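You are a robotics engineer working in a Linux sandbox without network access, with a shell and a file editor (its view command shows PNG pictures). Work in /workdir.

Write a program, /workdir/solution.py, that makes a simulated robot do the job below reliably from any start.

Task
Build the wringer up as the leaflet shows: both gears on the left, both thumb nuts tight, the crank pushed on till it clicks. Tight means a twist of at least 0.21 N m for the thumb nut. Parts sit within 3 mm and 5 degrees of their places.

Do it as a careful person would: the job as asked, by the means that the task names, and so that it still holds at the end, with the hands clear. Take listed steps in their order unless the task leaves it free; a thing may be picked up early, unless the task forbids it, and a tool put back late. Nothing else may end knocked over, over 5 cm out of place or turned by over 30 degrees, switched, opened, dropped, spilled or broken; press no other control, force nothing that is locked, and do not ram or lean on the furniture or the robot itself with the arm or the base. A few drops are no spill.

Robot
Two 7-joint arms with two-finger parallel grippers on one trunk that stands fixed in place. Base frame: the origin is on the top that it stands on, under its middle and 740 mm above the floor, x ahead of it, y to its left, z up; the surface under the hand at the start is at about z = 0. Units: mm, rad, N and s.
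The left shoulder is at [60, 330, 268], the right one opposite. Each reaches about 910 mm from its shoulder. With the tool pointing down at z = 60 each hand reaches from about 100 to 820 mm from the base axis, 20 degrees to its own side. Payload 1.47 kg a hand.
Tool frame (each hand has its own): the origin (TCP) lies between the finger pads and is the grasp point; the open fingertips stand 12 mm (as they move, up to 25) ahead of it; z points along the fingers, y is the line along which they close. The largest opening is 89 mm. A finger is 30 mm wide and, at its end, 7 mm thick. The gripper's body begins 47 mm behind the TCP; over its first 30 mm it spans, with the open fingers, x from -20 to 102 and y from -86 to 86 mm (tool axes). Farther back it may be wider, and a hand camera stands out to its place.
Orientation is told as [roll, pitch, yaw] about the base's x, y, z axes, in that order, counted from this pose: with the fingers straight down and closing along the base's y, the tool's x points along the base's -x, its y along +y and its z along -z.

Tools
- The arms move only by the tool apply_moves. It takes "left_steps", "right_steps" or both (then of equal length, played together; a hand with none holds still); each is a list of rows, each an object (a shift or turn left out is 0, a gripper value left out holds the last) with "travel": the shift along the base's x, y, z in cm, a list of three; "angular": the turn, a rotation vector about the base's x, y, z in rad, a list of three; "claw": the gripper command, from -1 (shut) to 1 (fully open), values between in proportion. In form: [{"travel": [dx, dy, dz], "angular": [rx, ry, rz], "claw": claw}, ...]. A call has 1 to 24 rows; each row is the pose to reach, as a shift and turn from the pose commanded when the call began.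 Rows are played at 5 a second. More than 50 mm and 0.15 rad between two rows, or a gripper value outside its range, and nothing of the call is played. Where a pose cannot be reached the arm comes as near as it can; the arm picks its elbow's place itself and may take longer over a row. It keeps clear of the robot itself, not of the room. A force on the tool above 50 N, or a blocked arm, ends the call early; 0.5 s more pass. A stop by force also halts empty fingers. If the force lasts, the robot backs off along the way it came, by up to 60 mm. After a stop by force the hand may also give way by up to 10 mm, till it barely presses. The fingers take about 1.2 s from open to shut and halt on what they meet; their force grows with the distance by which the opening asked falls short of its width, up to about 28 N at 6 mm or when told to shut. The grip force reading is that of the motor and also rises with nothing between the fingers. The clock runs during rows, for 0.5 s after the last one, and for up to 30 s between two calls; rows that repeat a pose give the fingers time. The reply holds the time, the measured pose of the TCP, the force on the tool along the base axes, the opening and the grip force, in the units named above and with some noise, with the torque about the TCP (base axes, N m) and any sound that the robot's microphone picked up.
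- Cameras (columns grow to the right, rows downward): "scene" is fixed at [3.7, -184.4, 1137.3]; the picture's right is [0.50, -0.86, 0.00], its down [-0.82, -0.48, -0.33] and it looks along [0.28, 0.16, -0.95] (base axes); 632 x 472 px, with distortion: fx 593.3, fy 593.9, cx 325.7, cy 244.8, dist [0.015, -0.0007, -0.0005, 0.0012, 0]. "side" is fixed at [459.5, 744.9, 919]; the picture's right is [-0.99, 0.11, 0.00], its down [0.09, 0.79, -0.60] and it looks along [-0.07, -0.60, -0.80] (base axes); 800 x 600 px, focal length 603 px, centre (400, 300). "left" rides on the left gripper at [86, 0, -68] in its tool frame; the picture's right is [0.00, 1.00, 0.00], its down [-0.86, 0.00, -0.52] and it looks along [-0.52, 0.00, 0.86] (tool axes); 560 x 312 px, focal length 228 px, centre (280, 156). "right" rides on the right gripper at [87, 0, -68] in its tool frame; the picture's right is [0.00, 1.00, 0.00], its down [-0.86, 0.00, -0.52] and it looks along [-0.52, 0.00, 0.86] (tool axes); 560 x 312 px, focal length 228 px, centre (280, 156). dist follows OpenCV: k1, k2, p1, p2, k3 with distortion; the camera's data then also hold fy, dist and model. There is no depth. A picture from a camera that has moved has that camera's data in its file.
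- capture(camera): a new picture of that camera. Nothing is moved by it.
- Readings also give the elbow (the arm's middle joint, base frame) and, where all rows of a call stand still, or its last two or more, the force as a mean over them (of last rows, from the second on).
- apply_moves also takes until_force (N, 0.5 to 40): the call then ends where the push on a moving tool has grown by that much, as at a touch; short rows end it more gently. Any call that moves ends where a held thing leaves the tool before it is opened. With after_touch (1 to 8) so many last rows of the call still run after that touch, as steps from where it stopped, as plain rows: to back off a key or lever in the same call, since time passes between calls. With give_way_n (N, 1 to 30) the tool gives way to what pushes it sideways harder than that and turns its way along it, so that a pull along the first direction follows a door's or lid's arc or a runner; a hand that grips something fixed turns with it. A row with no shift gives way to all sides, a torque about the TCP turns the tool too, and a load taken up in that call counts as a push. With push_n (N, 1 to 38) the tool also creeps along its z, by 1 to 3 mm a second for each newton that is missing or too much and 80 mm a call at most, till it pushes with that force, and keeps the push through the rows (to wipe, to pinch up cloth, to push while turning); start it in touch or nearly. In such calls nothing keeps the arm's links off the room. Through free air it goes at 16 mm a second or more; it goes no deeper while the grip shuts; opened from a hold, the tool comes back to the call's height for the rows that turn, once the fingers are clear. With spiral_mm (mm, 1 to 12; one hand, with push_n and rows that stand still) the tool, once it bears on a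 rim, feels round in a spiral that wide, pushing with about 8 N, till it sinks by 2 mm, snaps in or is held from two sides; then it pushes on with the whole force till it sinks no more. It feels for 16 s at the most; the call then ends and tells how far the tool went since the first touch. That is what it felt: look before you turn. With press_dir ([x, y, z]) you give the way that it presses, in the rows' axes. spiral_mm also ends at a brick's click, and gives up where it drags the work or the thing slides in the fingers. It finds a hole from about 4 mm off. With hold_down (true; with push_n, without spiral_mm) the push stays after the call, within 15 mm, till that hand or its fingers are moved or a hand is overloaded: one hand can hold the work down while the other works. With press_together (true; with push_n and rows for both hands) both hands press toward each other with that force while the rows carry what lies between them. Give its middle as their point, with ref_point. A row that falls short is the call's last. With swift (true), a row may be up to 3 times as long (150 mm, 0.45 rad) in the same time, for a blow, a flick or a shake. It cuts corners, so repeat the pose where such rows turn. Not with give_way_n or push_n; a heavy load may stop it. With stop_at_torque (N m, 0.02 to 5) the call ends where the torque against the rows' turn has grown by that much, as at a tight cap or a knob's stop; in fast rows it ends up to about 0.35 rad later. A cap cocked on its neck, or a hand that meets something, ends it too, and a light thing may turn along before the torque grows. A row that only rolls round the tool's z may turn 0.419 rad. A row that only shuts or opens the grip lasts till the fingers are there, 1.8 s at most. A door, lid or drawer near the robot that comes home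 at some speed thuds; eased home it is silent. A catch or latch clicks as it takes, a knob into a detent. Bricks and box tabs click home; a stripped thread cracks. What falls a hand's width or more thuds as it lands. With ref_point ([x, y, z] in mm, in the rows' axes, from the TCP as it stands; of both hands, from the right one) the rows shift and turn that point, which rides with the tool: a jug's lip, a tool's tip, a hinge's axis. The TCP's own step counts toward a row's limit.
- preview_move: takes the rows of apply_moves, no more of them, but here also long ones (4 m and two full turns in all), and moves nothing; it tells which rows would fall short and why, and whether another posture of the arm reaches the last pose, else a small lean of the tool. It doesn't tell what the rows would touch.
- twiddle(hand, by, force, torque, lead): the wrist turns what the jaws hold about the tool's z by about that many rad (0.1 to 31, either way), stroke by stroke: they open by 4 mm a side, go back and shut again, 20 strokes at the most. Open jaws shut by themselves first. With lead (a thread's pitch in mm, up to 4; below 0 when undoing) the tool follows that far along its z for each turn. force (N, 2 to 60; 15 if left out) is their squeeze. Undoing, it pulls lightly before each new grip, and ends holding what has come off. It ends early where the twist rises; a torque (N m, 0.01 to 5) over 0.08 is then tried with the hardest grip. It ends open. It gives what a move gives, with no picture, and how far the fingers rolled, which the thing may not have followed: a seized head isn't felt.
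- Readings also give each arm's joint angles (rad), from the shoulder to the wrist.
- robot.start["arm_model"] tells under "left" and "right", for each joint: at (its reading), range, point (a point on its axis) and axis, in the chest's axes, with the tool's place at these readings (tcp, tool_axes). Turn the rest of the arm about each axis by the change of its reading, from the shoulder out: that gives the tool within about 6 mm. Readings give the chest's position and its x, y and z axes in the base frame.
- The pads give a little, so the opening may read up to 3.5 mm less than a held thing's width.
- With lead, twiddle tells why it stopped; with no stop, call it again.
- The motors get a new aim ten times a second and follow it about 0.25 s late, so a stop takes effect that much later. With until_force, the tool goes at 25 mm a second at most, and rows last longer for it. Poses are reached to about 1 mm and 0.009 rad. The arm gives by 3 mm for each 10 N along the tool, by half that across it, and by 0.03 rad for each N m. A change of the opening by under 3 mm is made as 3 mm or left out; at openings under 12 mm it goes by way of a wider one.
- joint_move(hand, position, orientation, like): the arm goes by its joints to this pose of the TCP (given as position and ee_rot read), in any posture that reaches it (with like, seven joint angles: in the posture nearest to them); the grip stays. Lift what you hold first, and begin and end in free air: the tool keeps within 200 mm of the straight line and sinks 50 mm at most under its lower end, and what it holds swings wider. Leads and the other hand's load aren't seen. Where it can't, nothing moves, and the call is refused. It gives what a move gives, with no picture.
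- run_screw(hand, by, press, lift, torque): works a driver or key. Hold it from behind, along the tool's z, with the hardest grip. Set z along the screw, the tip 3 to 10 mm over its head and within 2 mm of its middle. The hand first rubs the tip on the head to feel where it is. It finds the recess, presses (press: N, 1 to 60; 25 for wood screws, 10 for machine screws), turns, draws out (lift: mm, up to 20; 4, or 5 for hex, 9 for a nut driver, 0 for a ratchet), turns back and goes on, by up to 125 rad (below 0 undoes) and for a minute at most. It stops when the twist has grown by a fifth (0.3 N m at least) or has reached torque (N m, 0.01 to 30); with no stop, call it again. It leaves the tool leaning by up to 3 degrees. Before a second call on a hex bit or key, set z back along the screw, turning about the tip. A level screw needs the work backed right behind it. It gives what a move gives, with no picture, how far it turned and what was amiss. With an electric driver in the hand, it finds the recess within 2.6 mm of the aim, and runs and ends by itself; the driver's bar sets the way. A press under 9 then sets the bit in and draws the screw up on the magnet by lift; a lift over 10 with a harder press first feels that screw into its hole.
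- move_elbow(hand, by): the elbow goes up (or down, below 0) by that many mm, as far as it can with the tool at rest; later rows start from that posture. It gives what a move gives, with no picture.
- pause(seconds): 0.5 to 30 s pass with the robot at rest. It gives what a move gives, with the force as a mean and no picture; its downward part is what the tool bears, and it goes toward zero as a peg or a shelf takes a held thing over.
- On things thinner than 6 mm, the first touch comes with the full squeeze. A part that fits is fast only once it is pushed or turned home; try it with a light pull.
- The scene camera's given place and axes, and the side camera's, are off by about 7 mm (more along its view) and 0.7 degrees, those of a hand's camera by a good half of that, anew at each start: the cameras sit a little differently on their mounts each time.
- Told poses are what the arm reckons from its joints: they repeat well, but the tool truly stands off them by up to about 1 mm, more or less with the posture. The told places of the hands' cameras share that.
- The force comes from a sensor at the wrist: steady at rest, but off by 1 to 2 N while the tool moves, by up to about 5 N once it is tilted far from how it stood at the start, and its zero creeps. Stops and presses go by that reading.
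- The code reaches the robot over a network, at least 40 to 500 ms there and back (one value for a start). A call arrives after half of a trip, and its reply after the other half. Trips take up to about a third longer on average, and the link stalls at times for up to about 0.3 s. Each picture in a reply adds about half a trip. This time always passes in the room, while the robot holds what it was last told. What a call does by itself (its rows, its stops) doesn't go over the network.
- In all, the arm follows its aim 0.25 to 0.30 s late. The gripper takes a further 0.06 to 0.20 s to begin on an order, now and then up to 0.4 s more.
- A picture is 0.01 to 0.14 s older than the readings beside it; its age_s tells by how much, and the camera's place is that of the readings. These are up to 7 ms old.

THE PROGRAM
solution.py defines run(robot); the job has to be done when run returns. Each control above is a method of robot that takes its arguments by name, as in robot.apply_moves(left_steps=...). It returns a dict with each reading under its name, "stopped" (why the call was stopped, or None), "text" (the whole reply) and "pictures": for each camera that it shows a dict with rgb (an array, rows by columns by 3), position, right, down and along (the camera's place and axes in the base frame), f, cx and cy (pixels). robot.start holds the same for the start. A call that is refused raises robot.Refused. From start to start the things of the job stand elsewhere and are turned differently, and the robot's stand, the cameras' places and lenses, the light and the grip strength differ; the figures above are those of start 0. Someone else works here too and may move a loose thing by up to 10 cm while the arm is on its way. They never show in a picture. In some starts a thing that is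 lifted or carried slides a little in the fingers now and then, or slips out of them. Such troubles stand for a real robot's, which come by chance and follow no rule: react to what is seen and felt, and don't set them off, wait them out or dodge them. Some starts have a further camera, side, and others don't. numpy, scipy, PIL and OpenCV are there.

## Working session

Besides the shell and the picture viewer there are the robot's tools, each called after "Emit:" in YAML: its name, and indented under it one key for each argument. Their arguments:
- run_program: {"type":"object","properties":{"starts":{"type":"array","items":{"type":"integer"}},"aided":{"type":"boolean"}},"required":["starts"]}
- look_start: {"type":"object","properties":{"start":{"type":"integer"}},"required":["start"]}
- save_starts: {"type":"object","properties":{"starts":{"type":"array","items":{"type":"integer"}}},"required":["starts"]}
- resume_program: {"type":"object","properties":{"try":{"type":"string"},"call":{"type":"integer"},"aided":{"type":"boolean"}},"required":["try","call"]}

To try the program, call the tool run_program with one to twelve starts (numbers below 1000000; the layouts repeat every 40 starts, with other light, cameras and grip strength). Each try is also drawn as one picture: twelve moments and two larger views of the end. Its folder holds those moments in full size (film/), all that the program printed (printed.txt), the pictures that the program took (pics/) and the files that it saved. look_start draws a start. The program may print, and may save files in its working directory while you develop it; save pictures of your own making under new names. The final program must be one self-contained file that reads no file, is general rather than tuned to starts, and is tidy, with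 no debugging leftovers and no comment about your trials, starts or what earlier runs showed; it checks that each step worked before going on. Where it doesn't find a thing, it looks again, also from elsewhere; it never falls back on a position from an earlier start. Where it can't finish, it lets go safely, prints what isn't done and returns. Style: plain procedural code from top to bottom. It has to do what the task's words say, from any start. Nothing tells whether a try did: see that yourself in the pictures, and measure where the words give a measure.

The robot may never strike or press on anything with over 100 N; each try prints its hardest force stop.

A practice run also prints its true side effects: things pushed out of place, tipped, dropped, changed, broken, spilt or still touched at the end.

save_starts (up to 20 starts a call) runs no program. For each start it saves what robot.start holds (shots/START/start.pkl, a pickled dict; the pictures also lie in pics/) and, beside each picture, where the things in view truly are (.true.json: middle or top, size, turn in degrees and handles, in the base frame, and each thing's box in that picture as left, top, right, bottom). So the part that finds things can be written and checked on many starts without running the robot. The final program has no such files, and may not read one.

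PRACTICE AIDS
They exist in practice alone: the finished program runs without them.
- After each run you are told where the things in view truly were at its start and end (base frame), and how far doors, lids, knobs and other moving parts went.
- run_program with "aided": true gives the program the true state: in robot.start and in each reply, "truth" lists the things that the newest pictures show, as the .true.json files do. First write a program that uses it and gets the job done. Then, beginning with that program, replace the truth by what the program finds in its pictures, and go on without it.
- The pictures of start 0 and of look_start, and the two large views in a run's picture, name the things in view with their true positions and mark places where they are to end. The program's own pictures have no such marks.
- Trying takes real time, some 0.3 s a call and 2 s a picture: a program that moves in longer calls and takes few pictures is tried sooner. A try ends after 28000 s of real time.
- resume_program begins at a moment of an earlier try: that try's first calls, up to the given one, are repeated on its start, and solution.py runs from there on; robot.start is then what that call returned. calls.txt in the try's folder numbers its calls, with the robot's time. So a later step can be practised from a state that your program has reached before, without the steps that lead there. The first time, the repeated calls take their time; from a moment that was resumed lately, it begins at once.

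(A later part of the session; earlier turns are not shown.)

View /workdir/v/a.png

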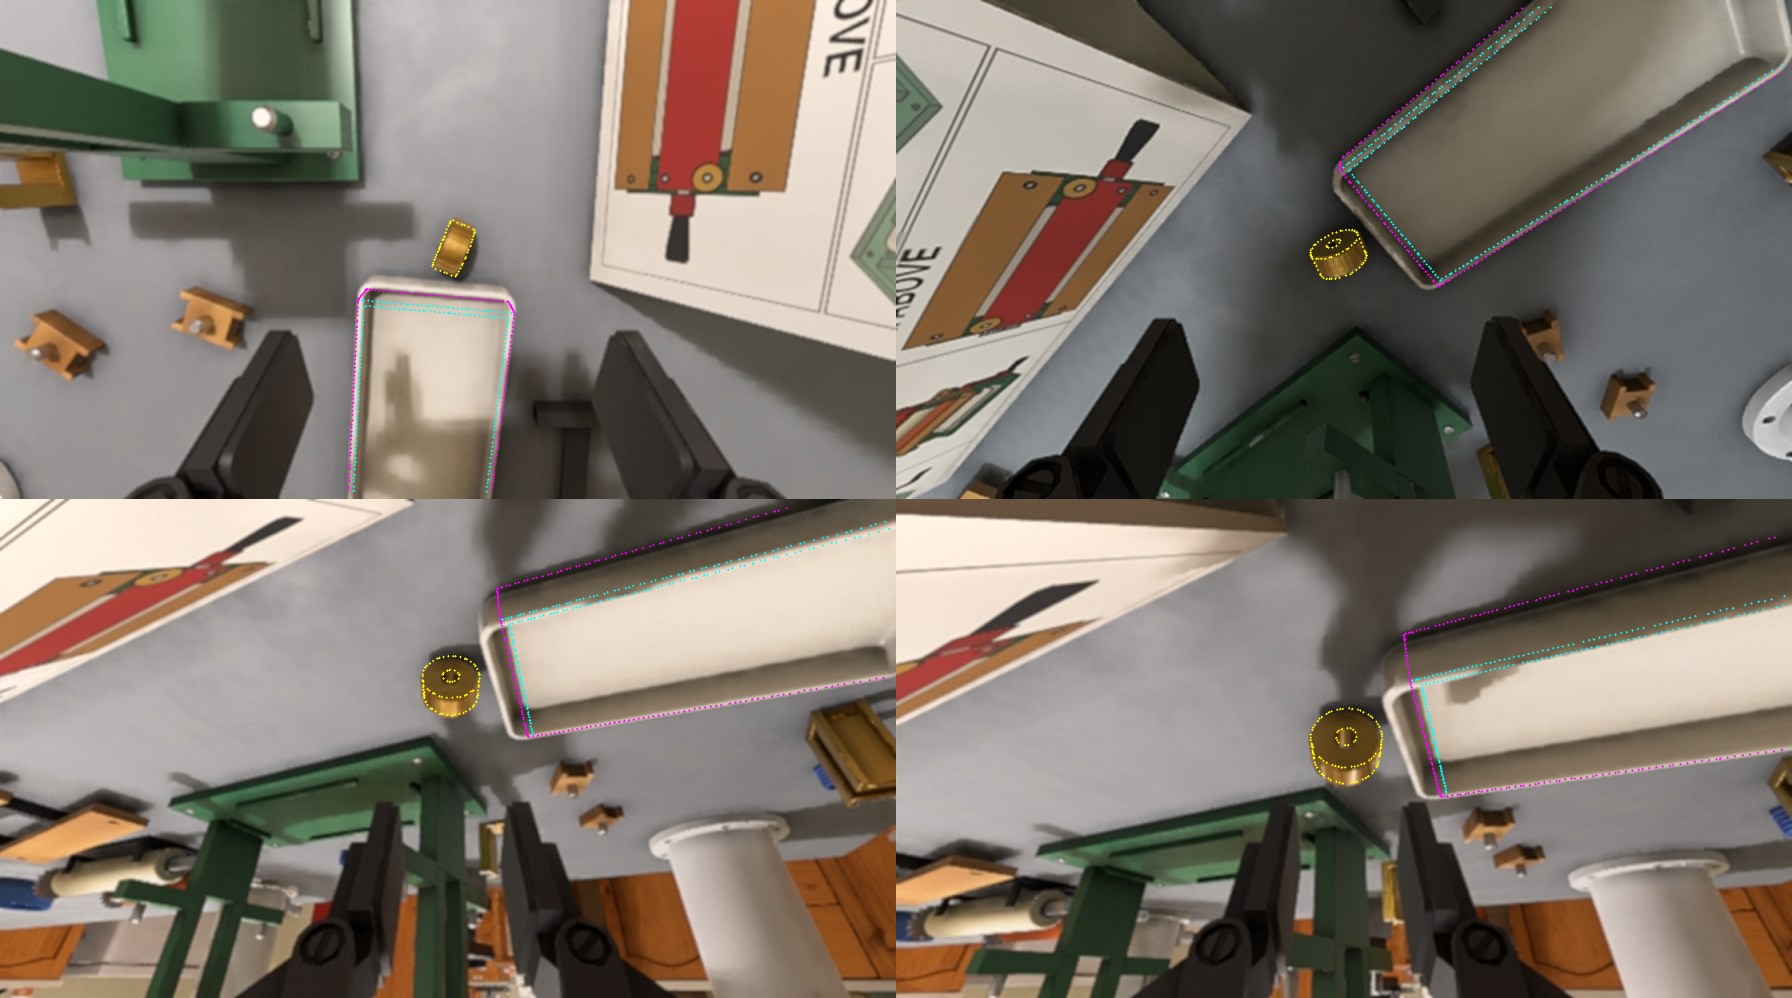

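```bash
cd /workdir && ls && wc -l src/*.py && cat src/50_hold.py
```

```text
J.npy
__pycache__
armfit.py
build.sh
c1.py
cal.pkl
carve.py
carve2.py
colstat.py
dev.py
drop.py
drop3.py
e.py
ed.py
exp.py
frameP.pkl
fv.py
grid.py
hist.py
jlog.py
kin0.py
leaf.py
lg.sh
lib.py
log.txt
maps.py
meas.py
mframe.py
mkres.py
mparts.py
o1.txt
o2.txt
pics
plan_new.txt
plan_old.txt
res.py
rp.py
runs
shots
show.py
sol_041.py
solution.py
src
src_bak1
src_bak2
src_bak3
src_bak4
src_bak5
src_bak6
src_bak7
src_t
start0
stats.py
stop.py
stop1.py
t_bound.py
t_cal.py
t_cal2.py
t_close.py
t_cr2.py
t_crank.py
t_crop.py
t_det.py
t_drop.py
t_fail.py
t_hit.py
t_lost.py
t_map.py
t_meas.py
t_mem.py
t_ortho.py
t_plan.py
t_plan0.py
t_route.py
t_spring.py
t_unused.py
t_view.py
t_x.py
t_y.py
tri.py
v
vox.pkl
x1.py
x2.py
x3.py
x4.py
x5.py
x6.py
x7.py
x_arm.py
x_col.py
x_flip.py
x_nut.py
xlib.py
    44 src/00_head.py
   202 src/10_geom.py
   163 src/20_parts.py
   320 src/30_arm.py
   165 src/35_move.py
   350 src/40_see.py
   315 src/45_map.py
   352 src/50_hold.py
   387 src/60_fit.py
    56 src/70_run.py
  2354 total
# ---------------------------------------------------------------- taking and putting down

# The tool's lean in degrees, how far the fingertips' lower corner then stands behind what they pinch, and a price.
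LEANS = ((0, 15.5, 0), (20, 8.6, 0), (35, 3.4, 0), (50, -1.7, 0), (65, -6.9, 0),
         (12, 22, 1.5), (27, 15, 1.5), (42, 6, 1.5), (52, 3, 1.5), (62, 0.5, 1.5))


def chance_leans(count=50):
    """Rows like those of LEANS, drawn from all that still have the pads over what they pinch."""
    leans = world.dice.uniform(1, 68, count)
    farthest_back = np.minimum(31 * np.cos(np.radians(leans)) - 4, 7.5 / np.tan(np.radians(leans)))
    return np.column_stack([leans, world.dice.uniform(4 - leans / 6, farthest_back), np.zeros(count)])


def ways_down(tool):
    """The paths by which the tool may come to a grasp: aslant, from high above, or along its fingers."""
    up, back = unit(Z - tool[2, 1] * tool[:3, 1]), -tool[:3, 2]
    in_frame = over_frame(tool[:3, 3])
    slanted = [(up + back) / (up + back)[2] * height + 15 * up for height in (70, 25, 0)]
    plumb = [(height + 15) * Z for height in (*np.arange(max(230 - tool[2, 3], 70), 30, -45), 25, 0)]
    endwise = [back * length + 2 * Z for length in ((90, 65, 40, 15) if in_frame else (130, 100, 70, 40, 15))]
    return [[pose(offset) @ tool for offset in (*way, 0 * Z)] for way in (slanted, plumb, endwise)[int(in_frame):]]


def path_to(plan, tool):
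    """The path of a plan, moved so that it ends at this pose."""
    return [pose(stop[:3, 3] - plan.path[-1][:3, 3]) @ tool for stop in plan.path]


def leaning(plan):
    return 0.04 * np.degrees(np.arccos(min(-plan.path[-1][2, 2], 1)))


def reaches(hand, hold, part, lies):
    """The plans that bring the open hand round a part, for each of the poses in which it might lie."""
    things, plans = obstacles(part) + world.racks + world.unknown, []
    for lie in lies:
        for spare, gap, price in ((16, 5, 0), (11, 1.5, 1), (8, 0, 3), (6, -1.5, 8)):
            rows, tool = hand_balls(hold.width + spare), lie @ hold.pose
            paths = ways_down(tool) if hand_fits([tool], rows, things, gap) else []
            paths.sort(key=lambda path: -min(column_gap(path, rows).min(), COLUMN_GAP))
            path = next((path for path in paths if hand_fits(path, rows, things, gap)), None)
            plan = path and posture(hand, path, rows, things, gap)
            if plan:
                plan.cost += price + leaning(plan) / 2 + (path is not paths[0])
                plans.append(Record(**vars(plan), hold=hold, opening=hold.width + spare, lie=lie))
                break
    return plans


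def fittings(hand, hold, step):
    """The plans that bring a part, so held, to its place in the wringer."""
    things, plans = obstacles(*unfitted(step.kind)) + world.unknown, []
    for twin in step.kind.twins:
        path = [tool_at(step, twin, invert(hold.pose), stop) for stop in step.stops]
        plan = posture(hand, path, hand_balls(hold.width + 7), things, 0, spare=1.2 if step.kind is NUT else 0)
        if plan:
            plans.append(Record(**vars(plan) | {"cost": plan.cost + leaning(plan)}, twin=twin))
    return plans


def tool_at(step, twin, grip, stop):
    """Where the tool is when the part in it is so many mm short of its release."""
    return world.frame.pose @ pose(step.way * stop) @ step.release @ twin @ invert(grip)


def best_pair(firsts, seconds):
    """The cost of the two plans that go best together, and those plans; or None."""
    pairs = [(first.cost + second.cost + 0.25 * np.abs(first.track[0] - second.track[0]).max(), first, second)
             for first in firsts for second in seconds]
    return min(pairs, key=lambda pair: pair[0], default=None)


def plan_transfer(part, lie, offers):
    """The best way to take a part that lies so and to fit it with the same grip, or None."""
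    if lie[:3, :3] @ part.kind.ready @ -Z < 0.96:
        return None
    lies = [lie @ twin for twin in part.kind.twins]
    pairs = [best_pair(reaches(hand, hold, part, lies), plans) for hand, hold, plans in offers]
    return min(filter(None, pairs), key=lambda pair: pair[0], default=None)


def is_handy(pair, offers):
    """Whether such a way is not much more awkward than the fitting itself has to be."""
    return pair is not None and pair[0] < min(plan.cost for *_, plans in offers for plan in plans) + 7


def go_in(plan):
    """Moves to the start of a plan whose path leads in among things, and notes the way out."""
    go(plan)
    world.way_out[plan.hand] = plan.path


def come_out(hand):
    """Leaves by the way that the hand came in."""
    path, world.way_out[hand] = world.way_out[hand], None
    if path:
        way = unit(path[0][:3, 3] - path[-1][:3, 3])
        left = (path[0][:3, 3] - tool_of(hand)[:3, 3]) @ way
        if left > 30:
            glide(hand, pose(18 * unit(path[-2][:3, 3] - path[-1][:3, 3])) @ world.commanded[hand], 8, guard=25)
        if left > 3:
            glide(hand, pose(way * ((path[0][:3, 3] - tool_of(hand)[:3, 3]) @ way)) @ world.commanded[hand], 14)


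def lies_still(hand, part, reaches, least, within):
    """Fits a part to a new picture; tells whether it is within so many mm of its old place, or else hidden."""
    views, expected = showing(snap(hand), part), part.pose
    examine(views, part, reaches)
    if views and (part.support < least or apart(part.pose, expected) > within):
        part.pose = expected
        return False
    return True


def on_bottom(part, short):
    """Whether fingers that stopped so far above their grasp stand on the bottom of a pan that fell upside down."""
    return bool(part.kind is PAN and part.taken is not None and world.reading["stopped"] and 4 < short < 22)


def come_down(part, plan):
    """Brings the open fingers round a part, looking twice on the way; gives the tool pose that was aimed at."""
    hand, mapped = plan.hand, part.pose
    if lies_still(hand, part, (8, 5, 3, 2), 0.45, 8):
        plan.lie, seen = part.pose @ invert(mapped) @ plan.lie, part.pose
        path = path_to(plan, plan.lie @ plan.hold.pose)
        if glide(hand, path[-3], 10, guard=7) and lies_still(hand, part, (4, 3, 2), 0.3, 4):
            part.pose = seen
            if all(glide(hand, stop, 10, guard=7) for stop in path[-2:]):
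                return path[-1]
            if apart(tool_of(hand), path[-1]) < 3:
                glide(hand, shift(z=0.7) @ tool_of(hand))
                return path[-1]
            world.upturned |= on_bottom(part, (tool_of(hand) - path[-1])[2, 3])
    world.misses.append(plan)
    if "out of reach" in world.reading["text"]:
        raise Setback(f"the {hand} hand does not reach the {part.kind.name}")
    part.sure = False
    raise Setback(f"the {part.kind.name} does not lie as it was seen")


def shut_on(part, hand, width):
    """Shuts a hand on a part of this width; tells whether it is held."""
    set_opening(hand, 0)
    if not width - 4.5 < opening_of(hand) < width + 3:
        return False
    world.load[hand], part.hand, part.width = part, hand, opening_of(hand)
    return True


def can_rise(part, plan):
    """Whether a part that lies as in a plan stays clear of things on that plan's way out."""
    gaps = [from_things(new_part(part.kind, pose(share * (plan.path[0] - plan.path[-1])[:3, 3]) @ plan.lie),
                        obstacles(part)) for share in np.linspace(0, 1, 16)]
    return min(gaps) > min(gaps[0], 0) - 1


def draw_clear(part, plan):
    """Slides a held part out from under what it would hit as it rises; gives the plan for where it then is."""
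    for lie in [] if can_rise(part, plan) else slides(part):
        moved = lie @ invert(part.pose)
        for onward in reaches(plan.hand, plan.hold, part, [moved @ plan.lie]):
            if can_rise(part, onward):
                glide(plan.hand, shift(z=1.5) @ world.commanded[plan.hand])
                glide(plan.hand, moved @ world.commanded[plan.hand], 4, guard=12)
                world.way_out[plan.hand] = onward.path
                return onward
    return plan


def pick_up(part, plan):
    hand = plan.hand
    set_opening(hand, plan.opening)
    go_in(plan)
    tool = come_down(part, plan)
    if not shut_on(part, hand, plan.hold.width):
        part.sure = False
        world.misses.append(plan)
        set_opening(hand, plan.opening)
        raise Setback(f"the {part.kind.name} was not caught")
    part.taken = part.grip = shift(z=(tool - tool_of(hand))[:3, 3] @ tool[:3, 2]) @ invert(plan.hold.pose)
    part.home, world.upturned = plan, False
    part.home = draw_clear(part, plan)
    come_out(hand)


def put_down(part, plan):
    hand = part.hand
    go_in(plan)
    path = path_to(plan, plan.lie @ invert(part.grip))
    if glide(hand, path[-2], 10, guard=6):
        glide(hand, shift(z=-3) @ path[-1], 3, guard=3)
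    if not world.reading["stopped"] and apart(tool_of(hand), path[-1]) > 6:
        world.misses.append(plan)
        raise Setback(f"the {hand} hand does not reach down with the {part.kind.name}")
    let_go(part, sure=False)
    set_opening(hand, plan.opening)
    come_out(hand)
    if part.kind is not PAN or part.pose[2, 2] > 0.8:
        look_closely(middle(part) * [1, 1, 0], [part.kind])


def loose_holds(kind, lie, resting, leans=LEANS):
    """Ways to take a part that lies so, only to put it down resting so.

    Where the fingertips come down on the table first, a small part is let go that little way above it.
    """
    lying = Record(shape=kind.shape, pose=lie)
    ground = 0 if is_large(kind) else max(lowest(lying), 0)
    for (lean, behind, price), way, twin, (centre, closing, width) in itertools.product(
            leans, BOTH, kind.twins[:6] if kind.turns == 0 else [np.eye(4)], kind.pinches):
        centre, closing = carry(lie @ twin, np.array(centre)), (lie @ twin)[:3, :3] @ closing
        if abs(closing[2]) < (0.6 if is_large(kind) else 0.3) and (lean or way > 0):
            level, angle = unit(closing * [1, 1, 0]), np.radians(lean)
            back = np.cross(level, Z) * way
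            along = -np.cos(angle) * Z - np.sin(angle) * back
            corner = centre * [1, 1, 0] + back * behind + Z * max(centre[2] - 10, ground + 2)
            tips = corner - 15.5 * (np.cos(angle) * back - np.sin(angle) * Z)
            for side in BOTH if kind.turns or (tips - centre) @ along > -1 else ():
                tool = grasp(tips, side * level, along, width).pose
                lifts = [lift for lift in ((0,) if is_large(kind) else (0, 3, 5, 7, 9, 11))
                         if hand_fits([shift(z=lift) @ resting @ invert(lie) @ tool], hand_balls(width + 8), [], 0)]
                if lifts and hand_fits([tool], hand_balls(width + 11), [lying], -0.5):
                    awkward = lifts[0] / 2 + np.linalg.norm(centre - middle(lying)) / 40 + max(width - 70, 0)
                    yield Record(pose=invert(lie) @ tool, width=width, lift=lifts[0], price=price + awkward)


def free_lies(part, resting):
    """Poses on the open table, near the part and the frame, for a part that rests so."""
    inner = cv2.erode(np.uint8(world.table), np.ones((41, 41), np.uint8), borderValue=0) > 0
    spots = map_cells(0)[::14, ::14][inner[::14, ::14]]
    things, rows = obstacles(part) + world.racks + world.unknown, balls(part.shape)
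    spots = spots[(room(spots + 30 * Z, 0, things, 45) > 0) & (spots[:, 0] > 150) & (from_columns(spots) > 190)]
    order = np.linalg.norm(spots - middle(part), axis=1) + np.linalg.norm(spots - middle(world.frame), axis=1)
    for spot, angle in itertools.product(spots[np.argsort(order)[:40]], range(0, 360, 45)):
        lie = pose(spot) @ turn(Z, angle) @ resting
        if room(carry(shift(z=0.6) @ lie, rows[:, :3]), rows[:, 3], things, 25).min() > 0:
            yield lie


def takes(part, holds, lie):
    """Plans to take a part that lies so, by these holds and either hand."""
    return (plan for hold in holds for hand in HANDS for plan in reaches(hand, hold, part, [lie]))


def alike(part):
    """The poses that a part might as well be said to have, as far as that gives other ways to put it down."""
    if part.sided and part.pose[2, 2] < -0.8:
        return [part.pose @ twin for twin in part.kind.twins[::2]]
    return [part.pose] + [part.pose @ end_over(part.kind)] * (part.kind.turns == 0 and not part.sided)


def plan_put(part, resting, serves, leans=LEANS):
    """The plans to take a part by the easiest hold and to put it down, resting so, where that serves; or None."""
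    picks = [pick for lie in alike(part) for pick in takes(part, loose_holds(part.kind, lie, resting, leans), lie)]
    picks = sorted(picks, key=lambda pick: pick.cost + pick.hold.price)[:12]
    lies, useless = list(free_lies(part, resting)) if picks else [], set()
    for pick, index in itertools.product(picks, range(len(lies))):
        puts = [] if index in useless else reaches(pick.hand, pick.hold, part, [shift(z=pick.hold.lift) @ lies[index]])
        if puts and puts[0].cost < pick.cost + 8:
            if serves(lies[index]):
                return pick, puts[0]
            useless.add(index)
    return None


def on_end(side):
    """The pose of a pan that stands on one end, leaning so that it falls on its bottom at the origin."""
    return shift(y=64 * side) @ rested(PAN, unit((0, side, -0.42)))


def plan_relay(part, offers):
    """The plans to put a part down ready for fitting, or else so that it can be turned so next; or None."""
    kind, lying, ready = part.kind, -part.pose[2, :3], rested(part.kind, part.kind.ready)
    upright, plans = lying @ kind.ready > 0.8, None

    def serves(lie):
        return (from_things(new_part(kind, lie), obstacles(part) + world.racks) > 15
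                and is_handy(plan_transfer(part, lie, offers), offers))

    for resting in [rested(kind, lying)] if upright else map(on_end, BOTH) if kind is PAN else [ready]:
        plans = plans or plan_put(part, resting, lambda lie: serves(lie @ invert(resting) @ ready))
    for down in sorted(kind.rests, key=lambda down: -down @ lying):
        onward = [] if plans or down @ kind.ready > 0.8 else list(loose_holds(kind, rested(kind, down), ready))
        if onward:
            plans = plan_put(part, rested(kind, down),
                             lambda lie: len(list(takes(part, onward, lie))) > len(onward) / 3)
    return plans


def plan_rescue(part):
    """The plans to take a part out of a tight spot in any way at all and to put it in the open; or None."""
    for leans in (LEANS, chance_leans(), chance_leans()):
        plans = plan_put(part, rested(part.kind, -part.pose[2, :3]), lambda lie: apart(lie, part.pose) > 80, leans)
        if plans:
            return plans
        if part.kind.turns == 0:
            part.pose = part.pose @ turn(Z, world.dice.uniform(0, 30))
    return None


def relay(part, plans):
    """Takes a part and puts it down again by a pair of plans; tells whether there were any."""
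    if plans:
        pick_up(part, plans[0])
        put_down(part, plans[1])
    return plans is not None


def presses(part):
    """Ways to set the shut fingertips, or their lowest edge, just over the top of a part."""
    points = carry(part.pose, hulls(part.shape).reshape(-1, 3))
    top = pose(points[points[:, 2] > points[:, 2].max() - 1.5].mean(0) + 4 * Z)
    for lean, roll, heading in itertools.product((0, 25, 45, 58, 70, 80), (0, 90, 270, 180), range(0, 360, 20)):
        tips = top @ turn(Z, heading) @ turn(Y, lean) @ pose(rotation=FINGERS_DOWN) @ turn(Z, roll)
        tool = tips @ shift(*np.sign(tips[2, :2].round(3)) * (15.5, 7.5), -fingertip(0))
        if lean or not roll:
            yield Record(pose=invert(part.pose) @ tool, width=0)


def slides(part):
    """The poses to which a part can slide along the ground, those with most room to take it first."""
    things, ends = obstacles(part) + world.racks + world.unknown, []
    holds = list(loose_holds(part.kind, part.pose, rested(part.kind, -part.pose[2, :3])))
    touching = min(from_things(part, things), 0) - 1
    for heading, length in itertools.product(range(0, 360, 30), (20, 40, 70)):
        lies = [pose(turn(Z, heading)[:3, 0] * far) @ part.pose for far in range(10, length + 1, 10)]
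        if all(from_things(new_part(part.kind, lie), things) > touching for lie in lies):
            hands = [([lies[-1] @ hold.pose], hand_balls(hold.width + 14)) for hold in holds]
            free = sum(column_gap(*hand)[0] > 5 and hand_fits(*hand, things, 1) for hand in hands)
            ends.append((length / 40 - free, lies[-1]))
    return [lie for _, lie in sorted(ends, key=lambda end: end[0])]


def drag(part):
    """Draws a part that can't be taken into more room, under the shut fingertips; tells whether it could."""
    plans = sorted(itertools.islice(takes(part, presses(part), part.pose), 14), key=lambda plan: plan.cost)
    for lie, plan in itertools.product(slides(part)[:8] if plans else [], plans):
        if reaches(plan.hand, plan.hold, part, [lie]):
            hand, travel = plan.hand, (lie - part.pose)[:3, 3]
            set_opening(hand, 0)
            go_in(plan)
            glide(hand, shift(z=-24) @ come_down(part, plan), 2, guard=4)
            glide(hand, shift(z=-1.5) @ world.commanded[hand])
            glide(hand, pose(travel) @ world.commanded[hand], 4, guard=18)
            glide(hand, shift(z=5) @ tool_of(hand))
            part.pose, part.sure = lie, False
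            come_out(hand)
            return True
    return False
```

```bash
cd /workdir && cat src/60_fit.py src/70_run.py
```

```text
# ---------------------------------------------------------------- fitting parts to the wringer

GRIP_LEEWAY = leeway((3, 0.5, 3), (0.7, 5, 0.7))
WATCHES = [*itertools.product((165, 220, 300, 420), (12, 30, 50)), (240, 72), (300, 72), (420, 72)]
END_PLAY = 2.5
PITCH = 1.25
THREAD = 9
FEWEST_TURNS = 5
SLIPS = [shift(), shift(z=5), shift(x=5), shift(x=-5), turn(Y, 9), turn(Y, -9)]
SEARCH = [(0, 0), (0, 0), (1.5, 0), (-1.5, 0), (0.7, 1.3), (-0.7, -1.3), (-0.7, 1.3), (0.7, -1.3), (3.2, 0), (-3.2, 0)]


def near_frame(without):
    return [part for part in world.parts if part.fitted and part is not without] + [world.leaflet]


def fit_to_frame(views, part, guess, spread, reaches, pivot=None):
    """Fits a part from a guess on, with the frame as the measure of where the cameras are."""
    guessed = Record(shape=part.shape, pose=guess, hand=part.hand)
    return fit(views, guessed, spread, reaches, pivot, [world.frame], near_frame(part), (0.7, 0.1), (0.3, 0.03))


def measure_grip(part, hands):
    """Measures how the part sits in the fingers, as seen against the frame.

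    Between the pads it can only have slid and turned; of a stubby part, the pictures tell little about the turn.
    """
    views, tool, slid = snap(*hands), tool_of(part.hand), part.grip @ invert(part.taken)
    stubby = np.max(part.shape.high - part.shape.low) < 40
    turned = turn(Y, np.degrees(np.arctan2(slid[0, 2], slid[2, 2])) * (0.5 if stubby else 1))
    loose = GRIP_LEEWAY * np.repeat([1, 0.2 if stubby else 1], 3)

    def attempt(slip, spread, reaches):
        guess = tool @ slip @ shift(slid[0, 3], 0, slid[2, 3]) @ turned @ part.taken
        return fit_to_frame(views, part, guess, spread, reaches, tool)

    best = attempt(shift(), loose * [0.3, 1, 0.3, 1, 0.3, 1], (3, 3, 2))
    for slip in SLIPS[:1 if best.support > 0.8 else 4 if stubby else 6]:
        slipped = attempt(slip, loose, (7, 4, 3, 2))
        if slipped.support > max(best.support + 0.05, 0.45):
            best = slipped
    part.pose, part.grip, part.support = best.pose, invert(tool) @ best.pose, best.support


def information(view, part, pivot):
    edges = visible_edges(view, part, [world.frame, *near_frame(part)])
    rows = twist_rows(edges, pivot)
    return rows.T * (edges.weight * edges.contour * np.where(edges.tint == STEEL, 0.3, 1)) @ rows


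def post_watcher(part, plan):
    """Brings the other hand's camera to where it adds most to what the holding hand's camera sees."""
    hand = part.hand
    company = claimed(hand, np.vstack([plan.track, joints_of(hand)]), hand_balls(part.width + 20, part))
    levers = np.array([np.hstack([np.eye(3), np.cross(corner, np.eye(3))])
                       for corner in carry(part.grip, corners(part.shape))])
    held = {stop: Record(shape=part.shape, pose=plan.path[stop] @ part.grip) for stop in (0, 2)}
    plans = aims(OTHER[hand], middle(held[2]), WATCHES, company)
    costs = 0.1 * np.array([effort(watch) for watch in plans])
    for stop, weight in ((0, 0.15), (2, 0.5)):
        tool, holding = plan.path[stop], (hand, plan.track[stop])
        known = np.diag(GRIP_LEEWAY ** -2) + 0.3 * information(outlook(hand, holding), held[stop], tool)
        for index, watch in enumerate(plans):
            view = outlook(watch.hand, holding, (watch.hand, watch.track[0]))
            doubt = np.linalg.inv(known + information(view, held[stop], tool))
            costs[index] += weight * np.log(np.einsum("nij,jk,nik->", levers, doubt, levers))
    return go_to_any([plans[index] for index in np.argsort(costs)]) + [hand]


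def line_up(part, step, twin, hands, stop, within):
    """Measures and corrects till the part stands in line at a stop, within so many mm."""
    for _ in range(3):
        measure_grip(part, hands)
        if part.support < 0.25 and is_large(part.kind):
            raise Setback(f"the {step.name} is not seen in the fingers")
        if not hand_fits([tool_at(step, twin, part.grip, 0)], hand_balls(part.width), obstacles(), -4):
            raise Setback(f"the {step.name} has slid too far in the fingers")
        target = tool_at(step, twin, part.grip, stop)
        glide(part.hand, target, 4, guard=8)
        if farthest(part.shape, target @ part.grip, part.pose) < within:
            return


def draw_back(part, step, twin, stop):
    """Takes a held part straight back to a stop."""
    way = world.frame.pose[:3, :3] @ step.way
    left = (tool_at(step, twin, part.grip, stop) - tool_of(part.hand))[:3, 3] @ way
    glide(part.hand, pose(way * left) @ world.commanded[part.hand], 8, guard=25)


def approach(part, step, twin, hands):
    """Takes a held part from clear of the frame to just before its entry."""
    for _ in range(3):
        line_up(part, step, twin, hands, step.stops[0], 8)
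        if glide(part.hand, tool_at(step, twin, part.grip, step.stops[2]), 10, guard=8):
            return
        draw_back(part, step, twin, step.stops[0])
    raise Setback(f"the {step.name} touched before its entry")


def insert(part, step, twin, hands):
    """Takes a held part from before its entry to its release, under a force guard."""
    hand, axes = part.hand, world.frame.pose[:3, :3]
    way = axes @ step.way
    for along, across in SEARCH:
        line_up(part, step, twin, hands, step.stops[2], 2.5)
        offset = tool_of(hand)[:3, :2] @ [along, across]
        offset = pose(offset - offset @ way * way)
        if along or across:
            glide(hand, offset @ tool_at(step, twin, part.grip, step.stops[2]), 4, guard=8)
        glide(hand, offset @ tool_at(step, twin, part.grip, -0.3 * step.push), 5, guard=step.push or 8)
        if (tool_of(hand) - tool_at(step, twin, part.grip, 0))[:3, 3] @ way < step.short:
            if step.aside:
                glide(hand, pose(axes @ X * step.aside) @ world.commanded[hand], 1)
            return
        draw_back(part, step, twin, step.stops[2])
    raise Setback(f"the {step.name} did not go in")


def clicked():
    return "snap" in world.sounds or "click" in world.sounds


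def shove(hand, travel, guard):
    """Pushes against a thing, and then eases off where the hand stands."""
    target = pose(travel) @ world.commanded[hand]
    glide(hand, target, 1.5, guard=guard)
    if not world.reading["stopped"]:
        world.commanded[hand] = target
        glide(hand, tool_of(hand))
    world.commanded[hand] = tool_of(hand)


def press_hub(part, way, guard):
    """Lets go of the crank, presses on its hub with the shut fingertips and takes hold of it again."""
    hand, width, held = part.hand, part.width, world.commanded[part.hand]
    let_go(part, sure=True)
    set_opening(hand, width + 12)
    glide(hand, pose(40 * way) @ held, 10, guard=10)
    set_opening(hand, 0)
    edge = min(carry(held, np.array([(15.5, 0, fingertip(0)), (-15.5, 0, fingertip(0))])), key=lambda end: end @ way)
    touching = pose(carry(part.pose, -23 * Y) - edge) @ held
    glide(hand, pose(8 * way) @ touching, 6, guard=10)
    shove(hand, -32 * way, guard)
    glide(hand, pose(40 * way) @ held, 10)
    set_opening(hand, width + 12)
    glide(hand, held, 6, guard=8)
    if not shut_on(part, hand, width):
        part.sure = False
        raise Setback("the crank came off again")


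def push_on(part, step, hands):
    """Pushes the crank on till it clicks."""
    way = world.frame.pose[:3, :3] @ step.way
    shove(part.hand, -24 * way, 30)
    for guard in (38, None, None):
        if not clicked():
            measure_grip(part, hands)
            press_hub(part, way, guard)
    if not clicked():
        raise Setback("the crank did not click")


def crank_offset(part, seat, hands):
    """How far the crank is seen to stand inward of its seat, and by how many degrees it has swung."""
    views, spread = snap(*hands), leeway((0.7, 3, 0.7), (0.5, 6, 0.5))
    results = [fit_to_frame(views, part, seat @ turn(Y, swing), spread, (7, 4, 3, 2), seat)
               for swing in range(-42, 43, 14)]
    travel, spin = difference(np.eye(4), invert(seat) @ max(results, key=lambda result: result.support).pose)
    return np.clip(travel[1], -END_PLAY, END_PLAY), np.degrees(spin[1])


def hang_crank(part, step, hand, hands):
    """Turns the crank to and fro, which sets the pressure blocks upright, till it hangs straight amid its play."""
    seat = world.frame.pose @ step.seat
    held, inward, swing = invert(seat) @ world.commanded[hand], END_PLAY, 0
    for _ in range(4):
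        glide(hand, seat @ held, 6, guard=8)
        set_opening(hand, 0)
        held = shift(y=-inward) @ held
        for angle in (-26, -swing):
            glide(hand, seat @ turn(Y, angle) @ held, 1, guard=20)
        set_opening(hand, part.width + 12)
        glide(hand, seat @ shift(y=-70) @ held, 10, guard=15)
        inward, swing = crank_offset(part, seat, hands)
        if abs(inward) < 1.3 and abs(swing) < 2:
            return


def allow_swing(plan):
    """Adds to a plan's track the postures through which the arm may swing while it turns a nut."""
    swivelled = plan.track[-1] + np.outer((-0.6, 0, 0.6), (-1, 0, 1, 0, 0, 0, 0))
    swivelled = solve(world.arms[plan.hand], plan.path[-1], swivelled, 10)[0]
    plan.track = np.vstack([plan.track, *(swivelled + spin * np.eye(7)[6] for spin in np.arange(0, 6, 0.8))])


def centre_on_nut(hand, step, height):
    """Sets the open jaws squarely round a nut that stands so high over its seat."""
    if opening_of(hand) < 38:
        set_opening(hand, 42)
    tool = world.commanded[hand]
    upright = pose(tool[:3, 3], squared_up([tool[:3, 0] * [1, 1, 0], tool[:3, 1] * [1, 1, 0], -Z]))
    off = (world.frame.pose @ step.seat @ shift(z=height) @ NUT.grasps[0].pose - tool)[:3, 3]
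    glide(hand, pose(off - np.clip(off, -0.6, 0.6)) @ upright, 4, guard=8)


def tighten(hand, step, height):
    """Runs a nut down from a height; tells whether it took the torque. One that binds early is backed off first."""
    turned, misses = max(THREAD - height, 0) / PITCH * 2 * np.pi, 0
    for torque in (0.3, 0.3, 0.3, 0.3, 0.3, 0.26, 0.26, 0.23):
        centre_on_nut(hand, step, max(THREAD - turned * PITCH / (2 * np.pi), 2))
        reply = act("twiddle", hand=hand, by=20.0, lead=PITCH, torque=torque)
        turned, stopped = turned + reply["fingers rolled"], reply["stopped"] or ""
        if "twist" in stopped and turned > FEWEST_TURNS * 2 * np.pi:
            return True
        if "twist" in stopped:
            act("twiddle", hand=hand, by=-3.0, lead=-PITCH)
        misses += "nothing" in stopped
        if misses > 1 or turned > 100:
            break
    return False


def fit_at_seat(views, part, step):
    """Fits a part from its seat on, and from a little short of it; gives the best result."""
    results = [fit_to_frame(views, part, pose(step.way * lift) @ world.frame.pose @ step.seat, leeway(2, 3), (4, 3, 2))
               for lift in (0, 5, 10)]
    return max(results, key=lambda result: result.support + 0.08 * (result is results[0]))


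def inspect(part, step, hands):
    """Raises a setback if a part that was let go is seen off its seat, or is missed there and found elsewhere."""
    views, seat = snap(*hands), world.frame.pose @ step.seat
    for looks_left in (2, 1, 0):
        best = fit_at_seat(views, part, step)
        part.pose, part.support = seat, best.support
        if (best.support > (0.55 if part.kind is BLOCK else 0.4)
                and farthest(part.shape, best.pose, seat) < (9 if part.kind is CRANK else 4.5)):
            return
        if looks_left:
            views += view_from(plan_look(middle(part), 240, 5, views))
    seated = middle(part)
    part.fitted, part.sure = False, best.support > 0.55
    if part.sure:
        part.pose = best.pose
    else:
        with contextlib.suppress(Setback):
            find_again(part)
    if part.sure and (best.support > 0.55 or np.linalg.norm(middle(part) - seated) > 4):
        raise Setback(f"the {step.name} is not in its place")
    part.pose, part.fitted, part.sure = seat, True, True


def dropped_in(part, step):
    """Whether a part that left the hand over its seat is seen to have come down there, or a nut on its stud.

    If it has caught on the way instead, it is entered in the map as it hangs.
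    """
    seat, views = world.frame.pose @ step.seat, []
    if step.kind is CRANK or part.pose is None or apart(part.pose, seat) > 1.5 * (part.pose - seat)[2, 3] + 10:
        return False
    for _ in range(3):
        views += view_from(plan_look(middle(new_part(part.kind, seat)) + 25 * Z, 260, 5, views))
    if not views:
        return False
    best = fit_at_seat(views, part, step)
    place = shift(z=np.clip((best.pose - seat)[2, 3], 0, THREAD + 3) if step.kind is NUT else 0) @ seat
    if best.support > 0.6 and farthest(part.shape, best.pose, place) < 3.5:
        part.pose, part.sure = place, True
        return True
    if not part.sure:
        trials = [propped(views, new_part(part.kind, shift(z=lift) @ seat), 8) for lift in range(0, step.stops[0], 12)]
        found = propped(views, max(trials, key=lambda trial: trial.support), 30)
        if found.support > 0.72 and not is_known(found):
            part.pose, part.sure = found.pose, True
    return False


def offers_for(step):
    """Each hand and hold by which a step's part can be fitted, with the plans for that."""
    offers = [(hand, hold, plans) for hand in HANDS for hold in step.kind.grasps
              if (plans := fittings(hand, hold, step))]
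    if not offers:
        raise Setback(f"no hand reaches the place of the {step.name}")
    return offers


def fetch(step):
    """Takes up a part for a step, so that it can be fitted; gives it and the plan for fitting it."""
    offers = offers_for(step)
    for relays_left in (3, 2, 1, 0):
        for part in unfitted(step.kind):
            if not part.sure:
                find_again(part)
        spares = [part for part in unfitted(step.kind) if over_frame(middle(part))] or unfitted(step.kind)
        choices = [(*pair, part) for part in spares if (pair := plan_transfer(part, part.pose, offers))]
        best = min(choices, key=lambda choice: choice[0], default=None)
        if relays_left and not is_handy(best, offers):
            if any(relay(part, plan_relay(part, offers)) for part in spares):
                continue
            if best is None and any(relay(part, plan_rescue(part)) or drag(part) for part in spares):
                continue
        if best is None:
            break
        _, pick, plan, part = best
        pick_up(part, pick)
        return part, plan
    places = [middle(part) for part in spares if part.sure]
    for part in world.parts:
        if part.sure and not part.fitted and any(np.linalg.norm(middle(part) - place) < 150 for place in places):
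            part.sure = False
    raise Setback(f"no way was found to bring the {step.name} to its place")


def leave(part, step, hands):
    """Takes the last of the hands away from a fitted part, and looks that over."""
    set_opening(hands[-1], part.width + 8)
    come_out(hands[-1])
    inspect(part, step, hands)


def comes_off(part, step, hand):
    """Pulls lightly on a nut that is down on the bar. One that is upside down takes no thread, and comes off."""
    centre_on_nut(hand, step, 1)
    if part.home is None or part.home.hand != hand or not shut_on(part, hand, part.home.hold.width):
        return False
    part.grip, part.fitted = invert(part.home.hold.pose), False
    if not glide(hand, shift(z=16) @ world.commanded[hand], 2, guard=15):
        let_go(part, sure=True)
        part.fitted = True
        return False
    part.grip, part.home.lie, part.sided = part.grip @ end_over(NUT), part.home.lie @ end_over(NUT), True
    return True


def finish_nut(part, step, hand, height):
    """Tightens a nut and leaves it. The other arm is parked first, as the turning hand swings wide."""
    with contextlib.suppress(Setback):
        park(OTHER[hand])
    tight = tighten(hand, step, height)
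    if not tight and comes_off(part, step, hand):
        raise Setback(f"the {step.name} is upside down")
    leave(part, step, [hand])
    if not tight:
        print(f"The {step.name} did not take its torque.")


def take_over(part, step):
    """Finishes a step whose part has dropped in by itself."""
    if step.kind is not NUT:
        part.fitted = True
        return
    plan = min((plan for *_, plans in offers_for(step) for plan in plans), key=effort)
    allow_swing(plan)
    set_opening(plan.hand, 42)
    go_in(plan)
    glide(plan.hand, plan.path[-1], 10, guard=8)
    part.fitted, part.width = True, NUT.grasps[0].width
    finish_nut(part, step, plan.hand, (part.pose - world.frame.pose @ step.seat)[2, 3])


def do_step(step):
    for part in unfitted(step.kind):
        if dropped_in(part, step):
            take_over(part, step)
            return
    part, plan = fetch(step)
    if step.kind is NUT:
        allow_swing(plan)
    go_in(plan)
    hands = post_watcher(part, plan)
    approach(part, step, plan.twin, hands)
    world.sounds = ""
    insert(part, step, plan.twin, hands)
    if step.kind is CRANK:
        push_on(part, step, hands)
    let_go(part, sure=True)
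    part.fitted = True
    if step.kind is CRANK:
        hang_crank(part, step, plan.hand, hands)
    if step.kind is NUT:
        finish_nut(part, step, plan.hand, THREAD)
    else:
        leave(part, step, hands)


# ---------------------------------------------------------------- the job

STEP_SECONDS = 3000


def free_hands():
    """Draws the hands back and puts what they hold where it was taken from."""
    for hand in HANDS * 2:
        with contextlib.suppress(Setback):
            come_out(hand)
            if world.load[hand]:
                put_down(world.load[hand], world.load[hand].home)


def complete(step):
    patience, deadline = 16, world.reading["time"] + STEP_SECONDS
    while patience > 0 and world.reading["time"] < deadline:
        try:
            return do_step(step)
        except Setback as trouble:
            print(f"{step.name}: {trouble}")
            patience -= 8 if isinstance(trouble, Loss) else 1
            if patience < 14:
                world.leaflet.shape = OPEN_STAND
            free_hands()
            if any(world.load.values()):
                break
    raise Setback(f"the {step.name} could not be fitted")


def retire(hand):
    """Sets down what a hand still holds, below where it is, and parks the arm."""
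    with contextlib.suppress(Setback):
        part = world.load[hand]
        if part:
            above = world.commanded[hand]
            glide(hand, shift(z=-above[2, 3]) @ above, 10, guard=4)
            let_go(part, sure=False)
            set_opening(hand, part.width + 10)
            glide(hand, above, 10, guard=15)
    with contextlib.suppress(Setback):
        park(hand)


def run(robot):
    wake_up(robot)
    steps = list(STEPS)
    try:
        map_table()
        while steps:
            complete(steps[0])
            steps.pop(0)
    except Setback as trouble:
        print(f"Giving up: {trouble}. Not done: {', '.join(step.name for step in steps)}.")
    for hand in HANDS:
        retire(hand)
```

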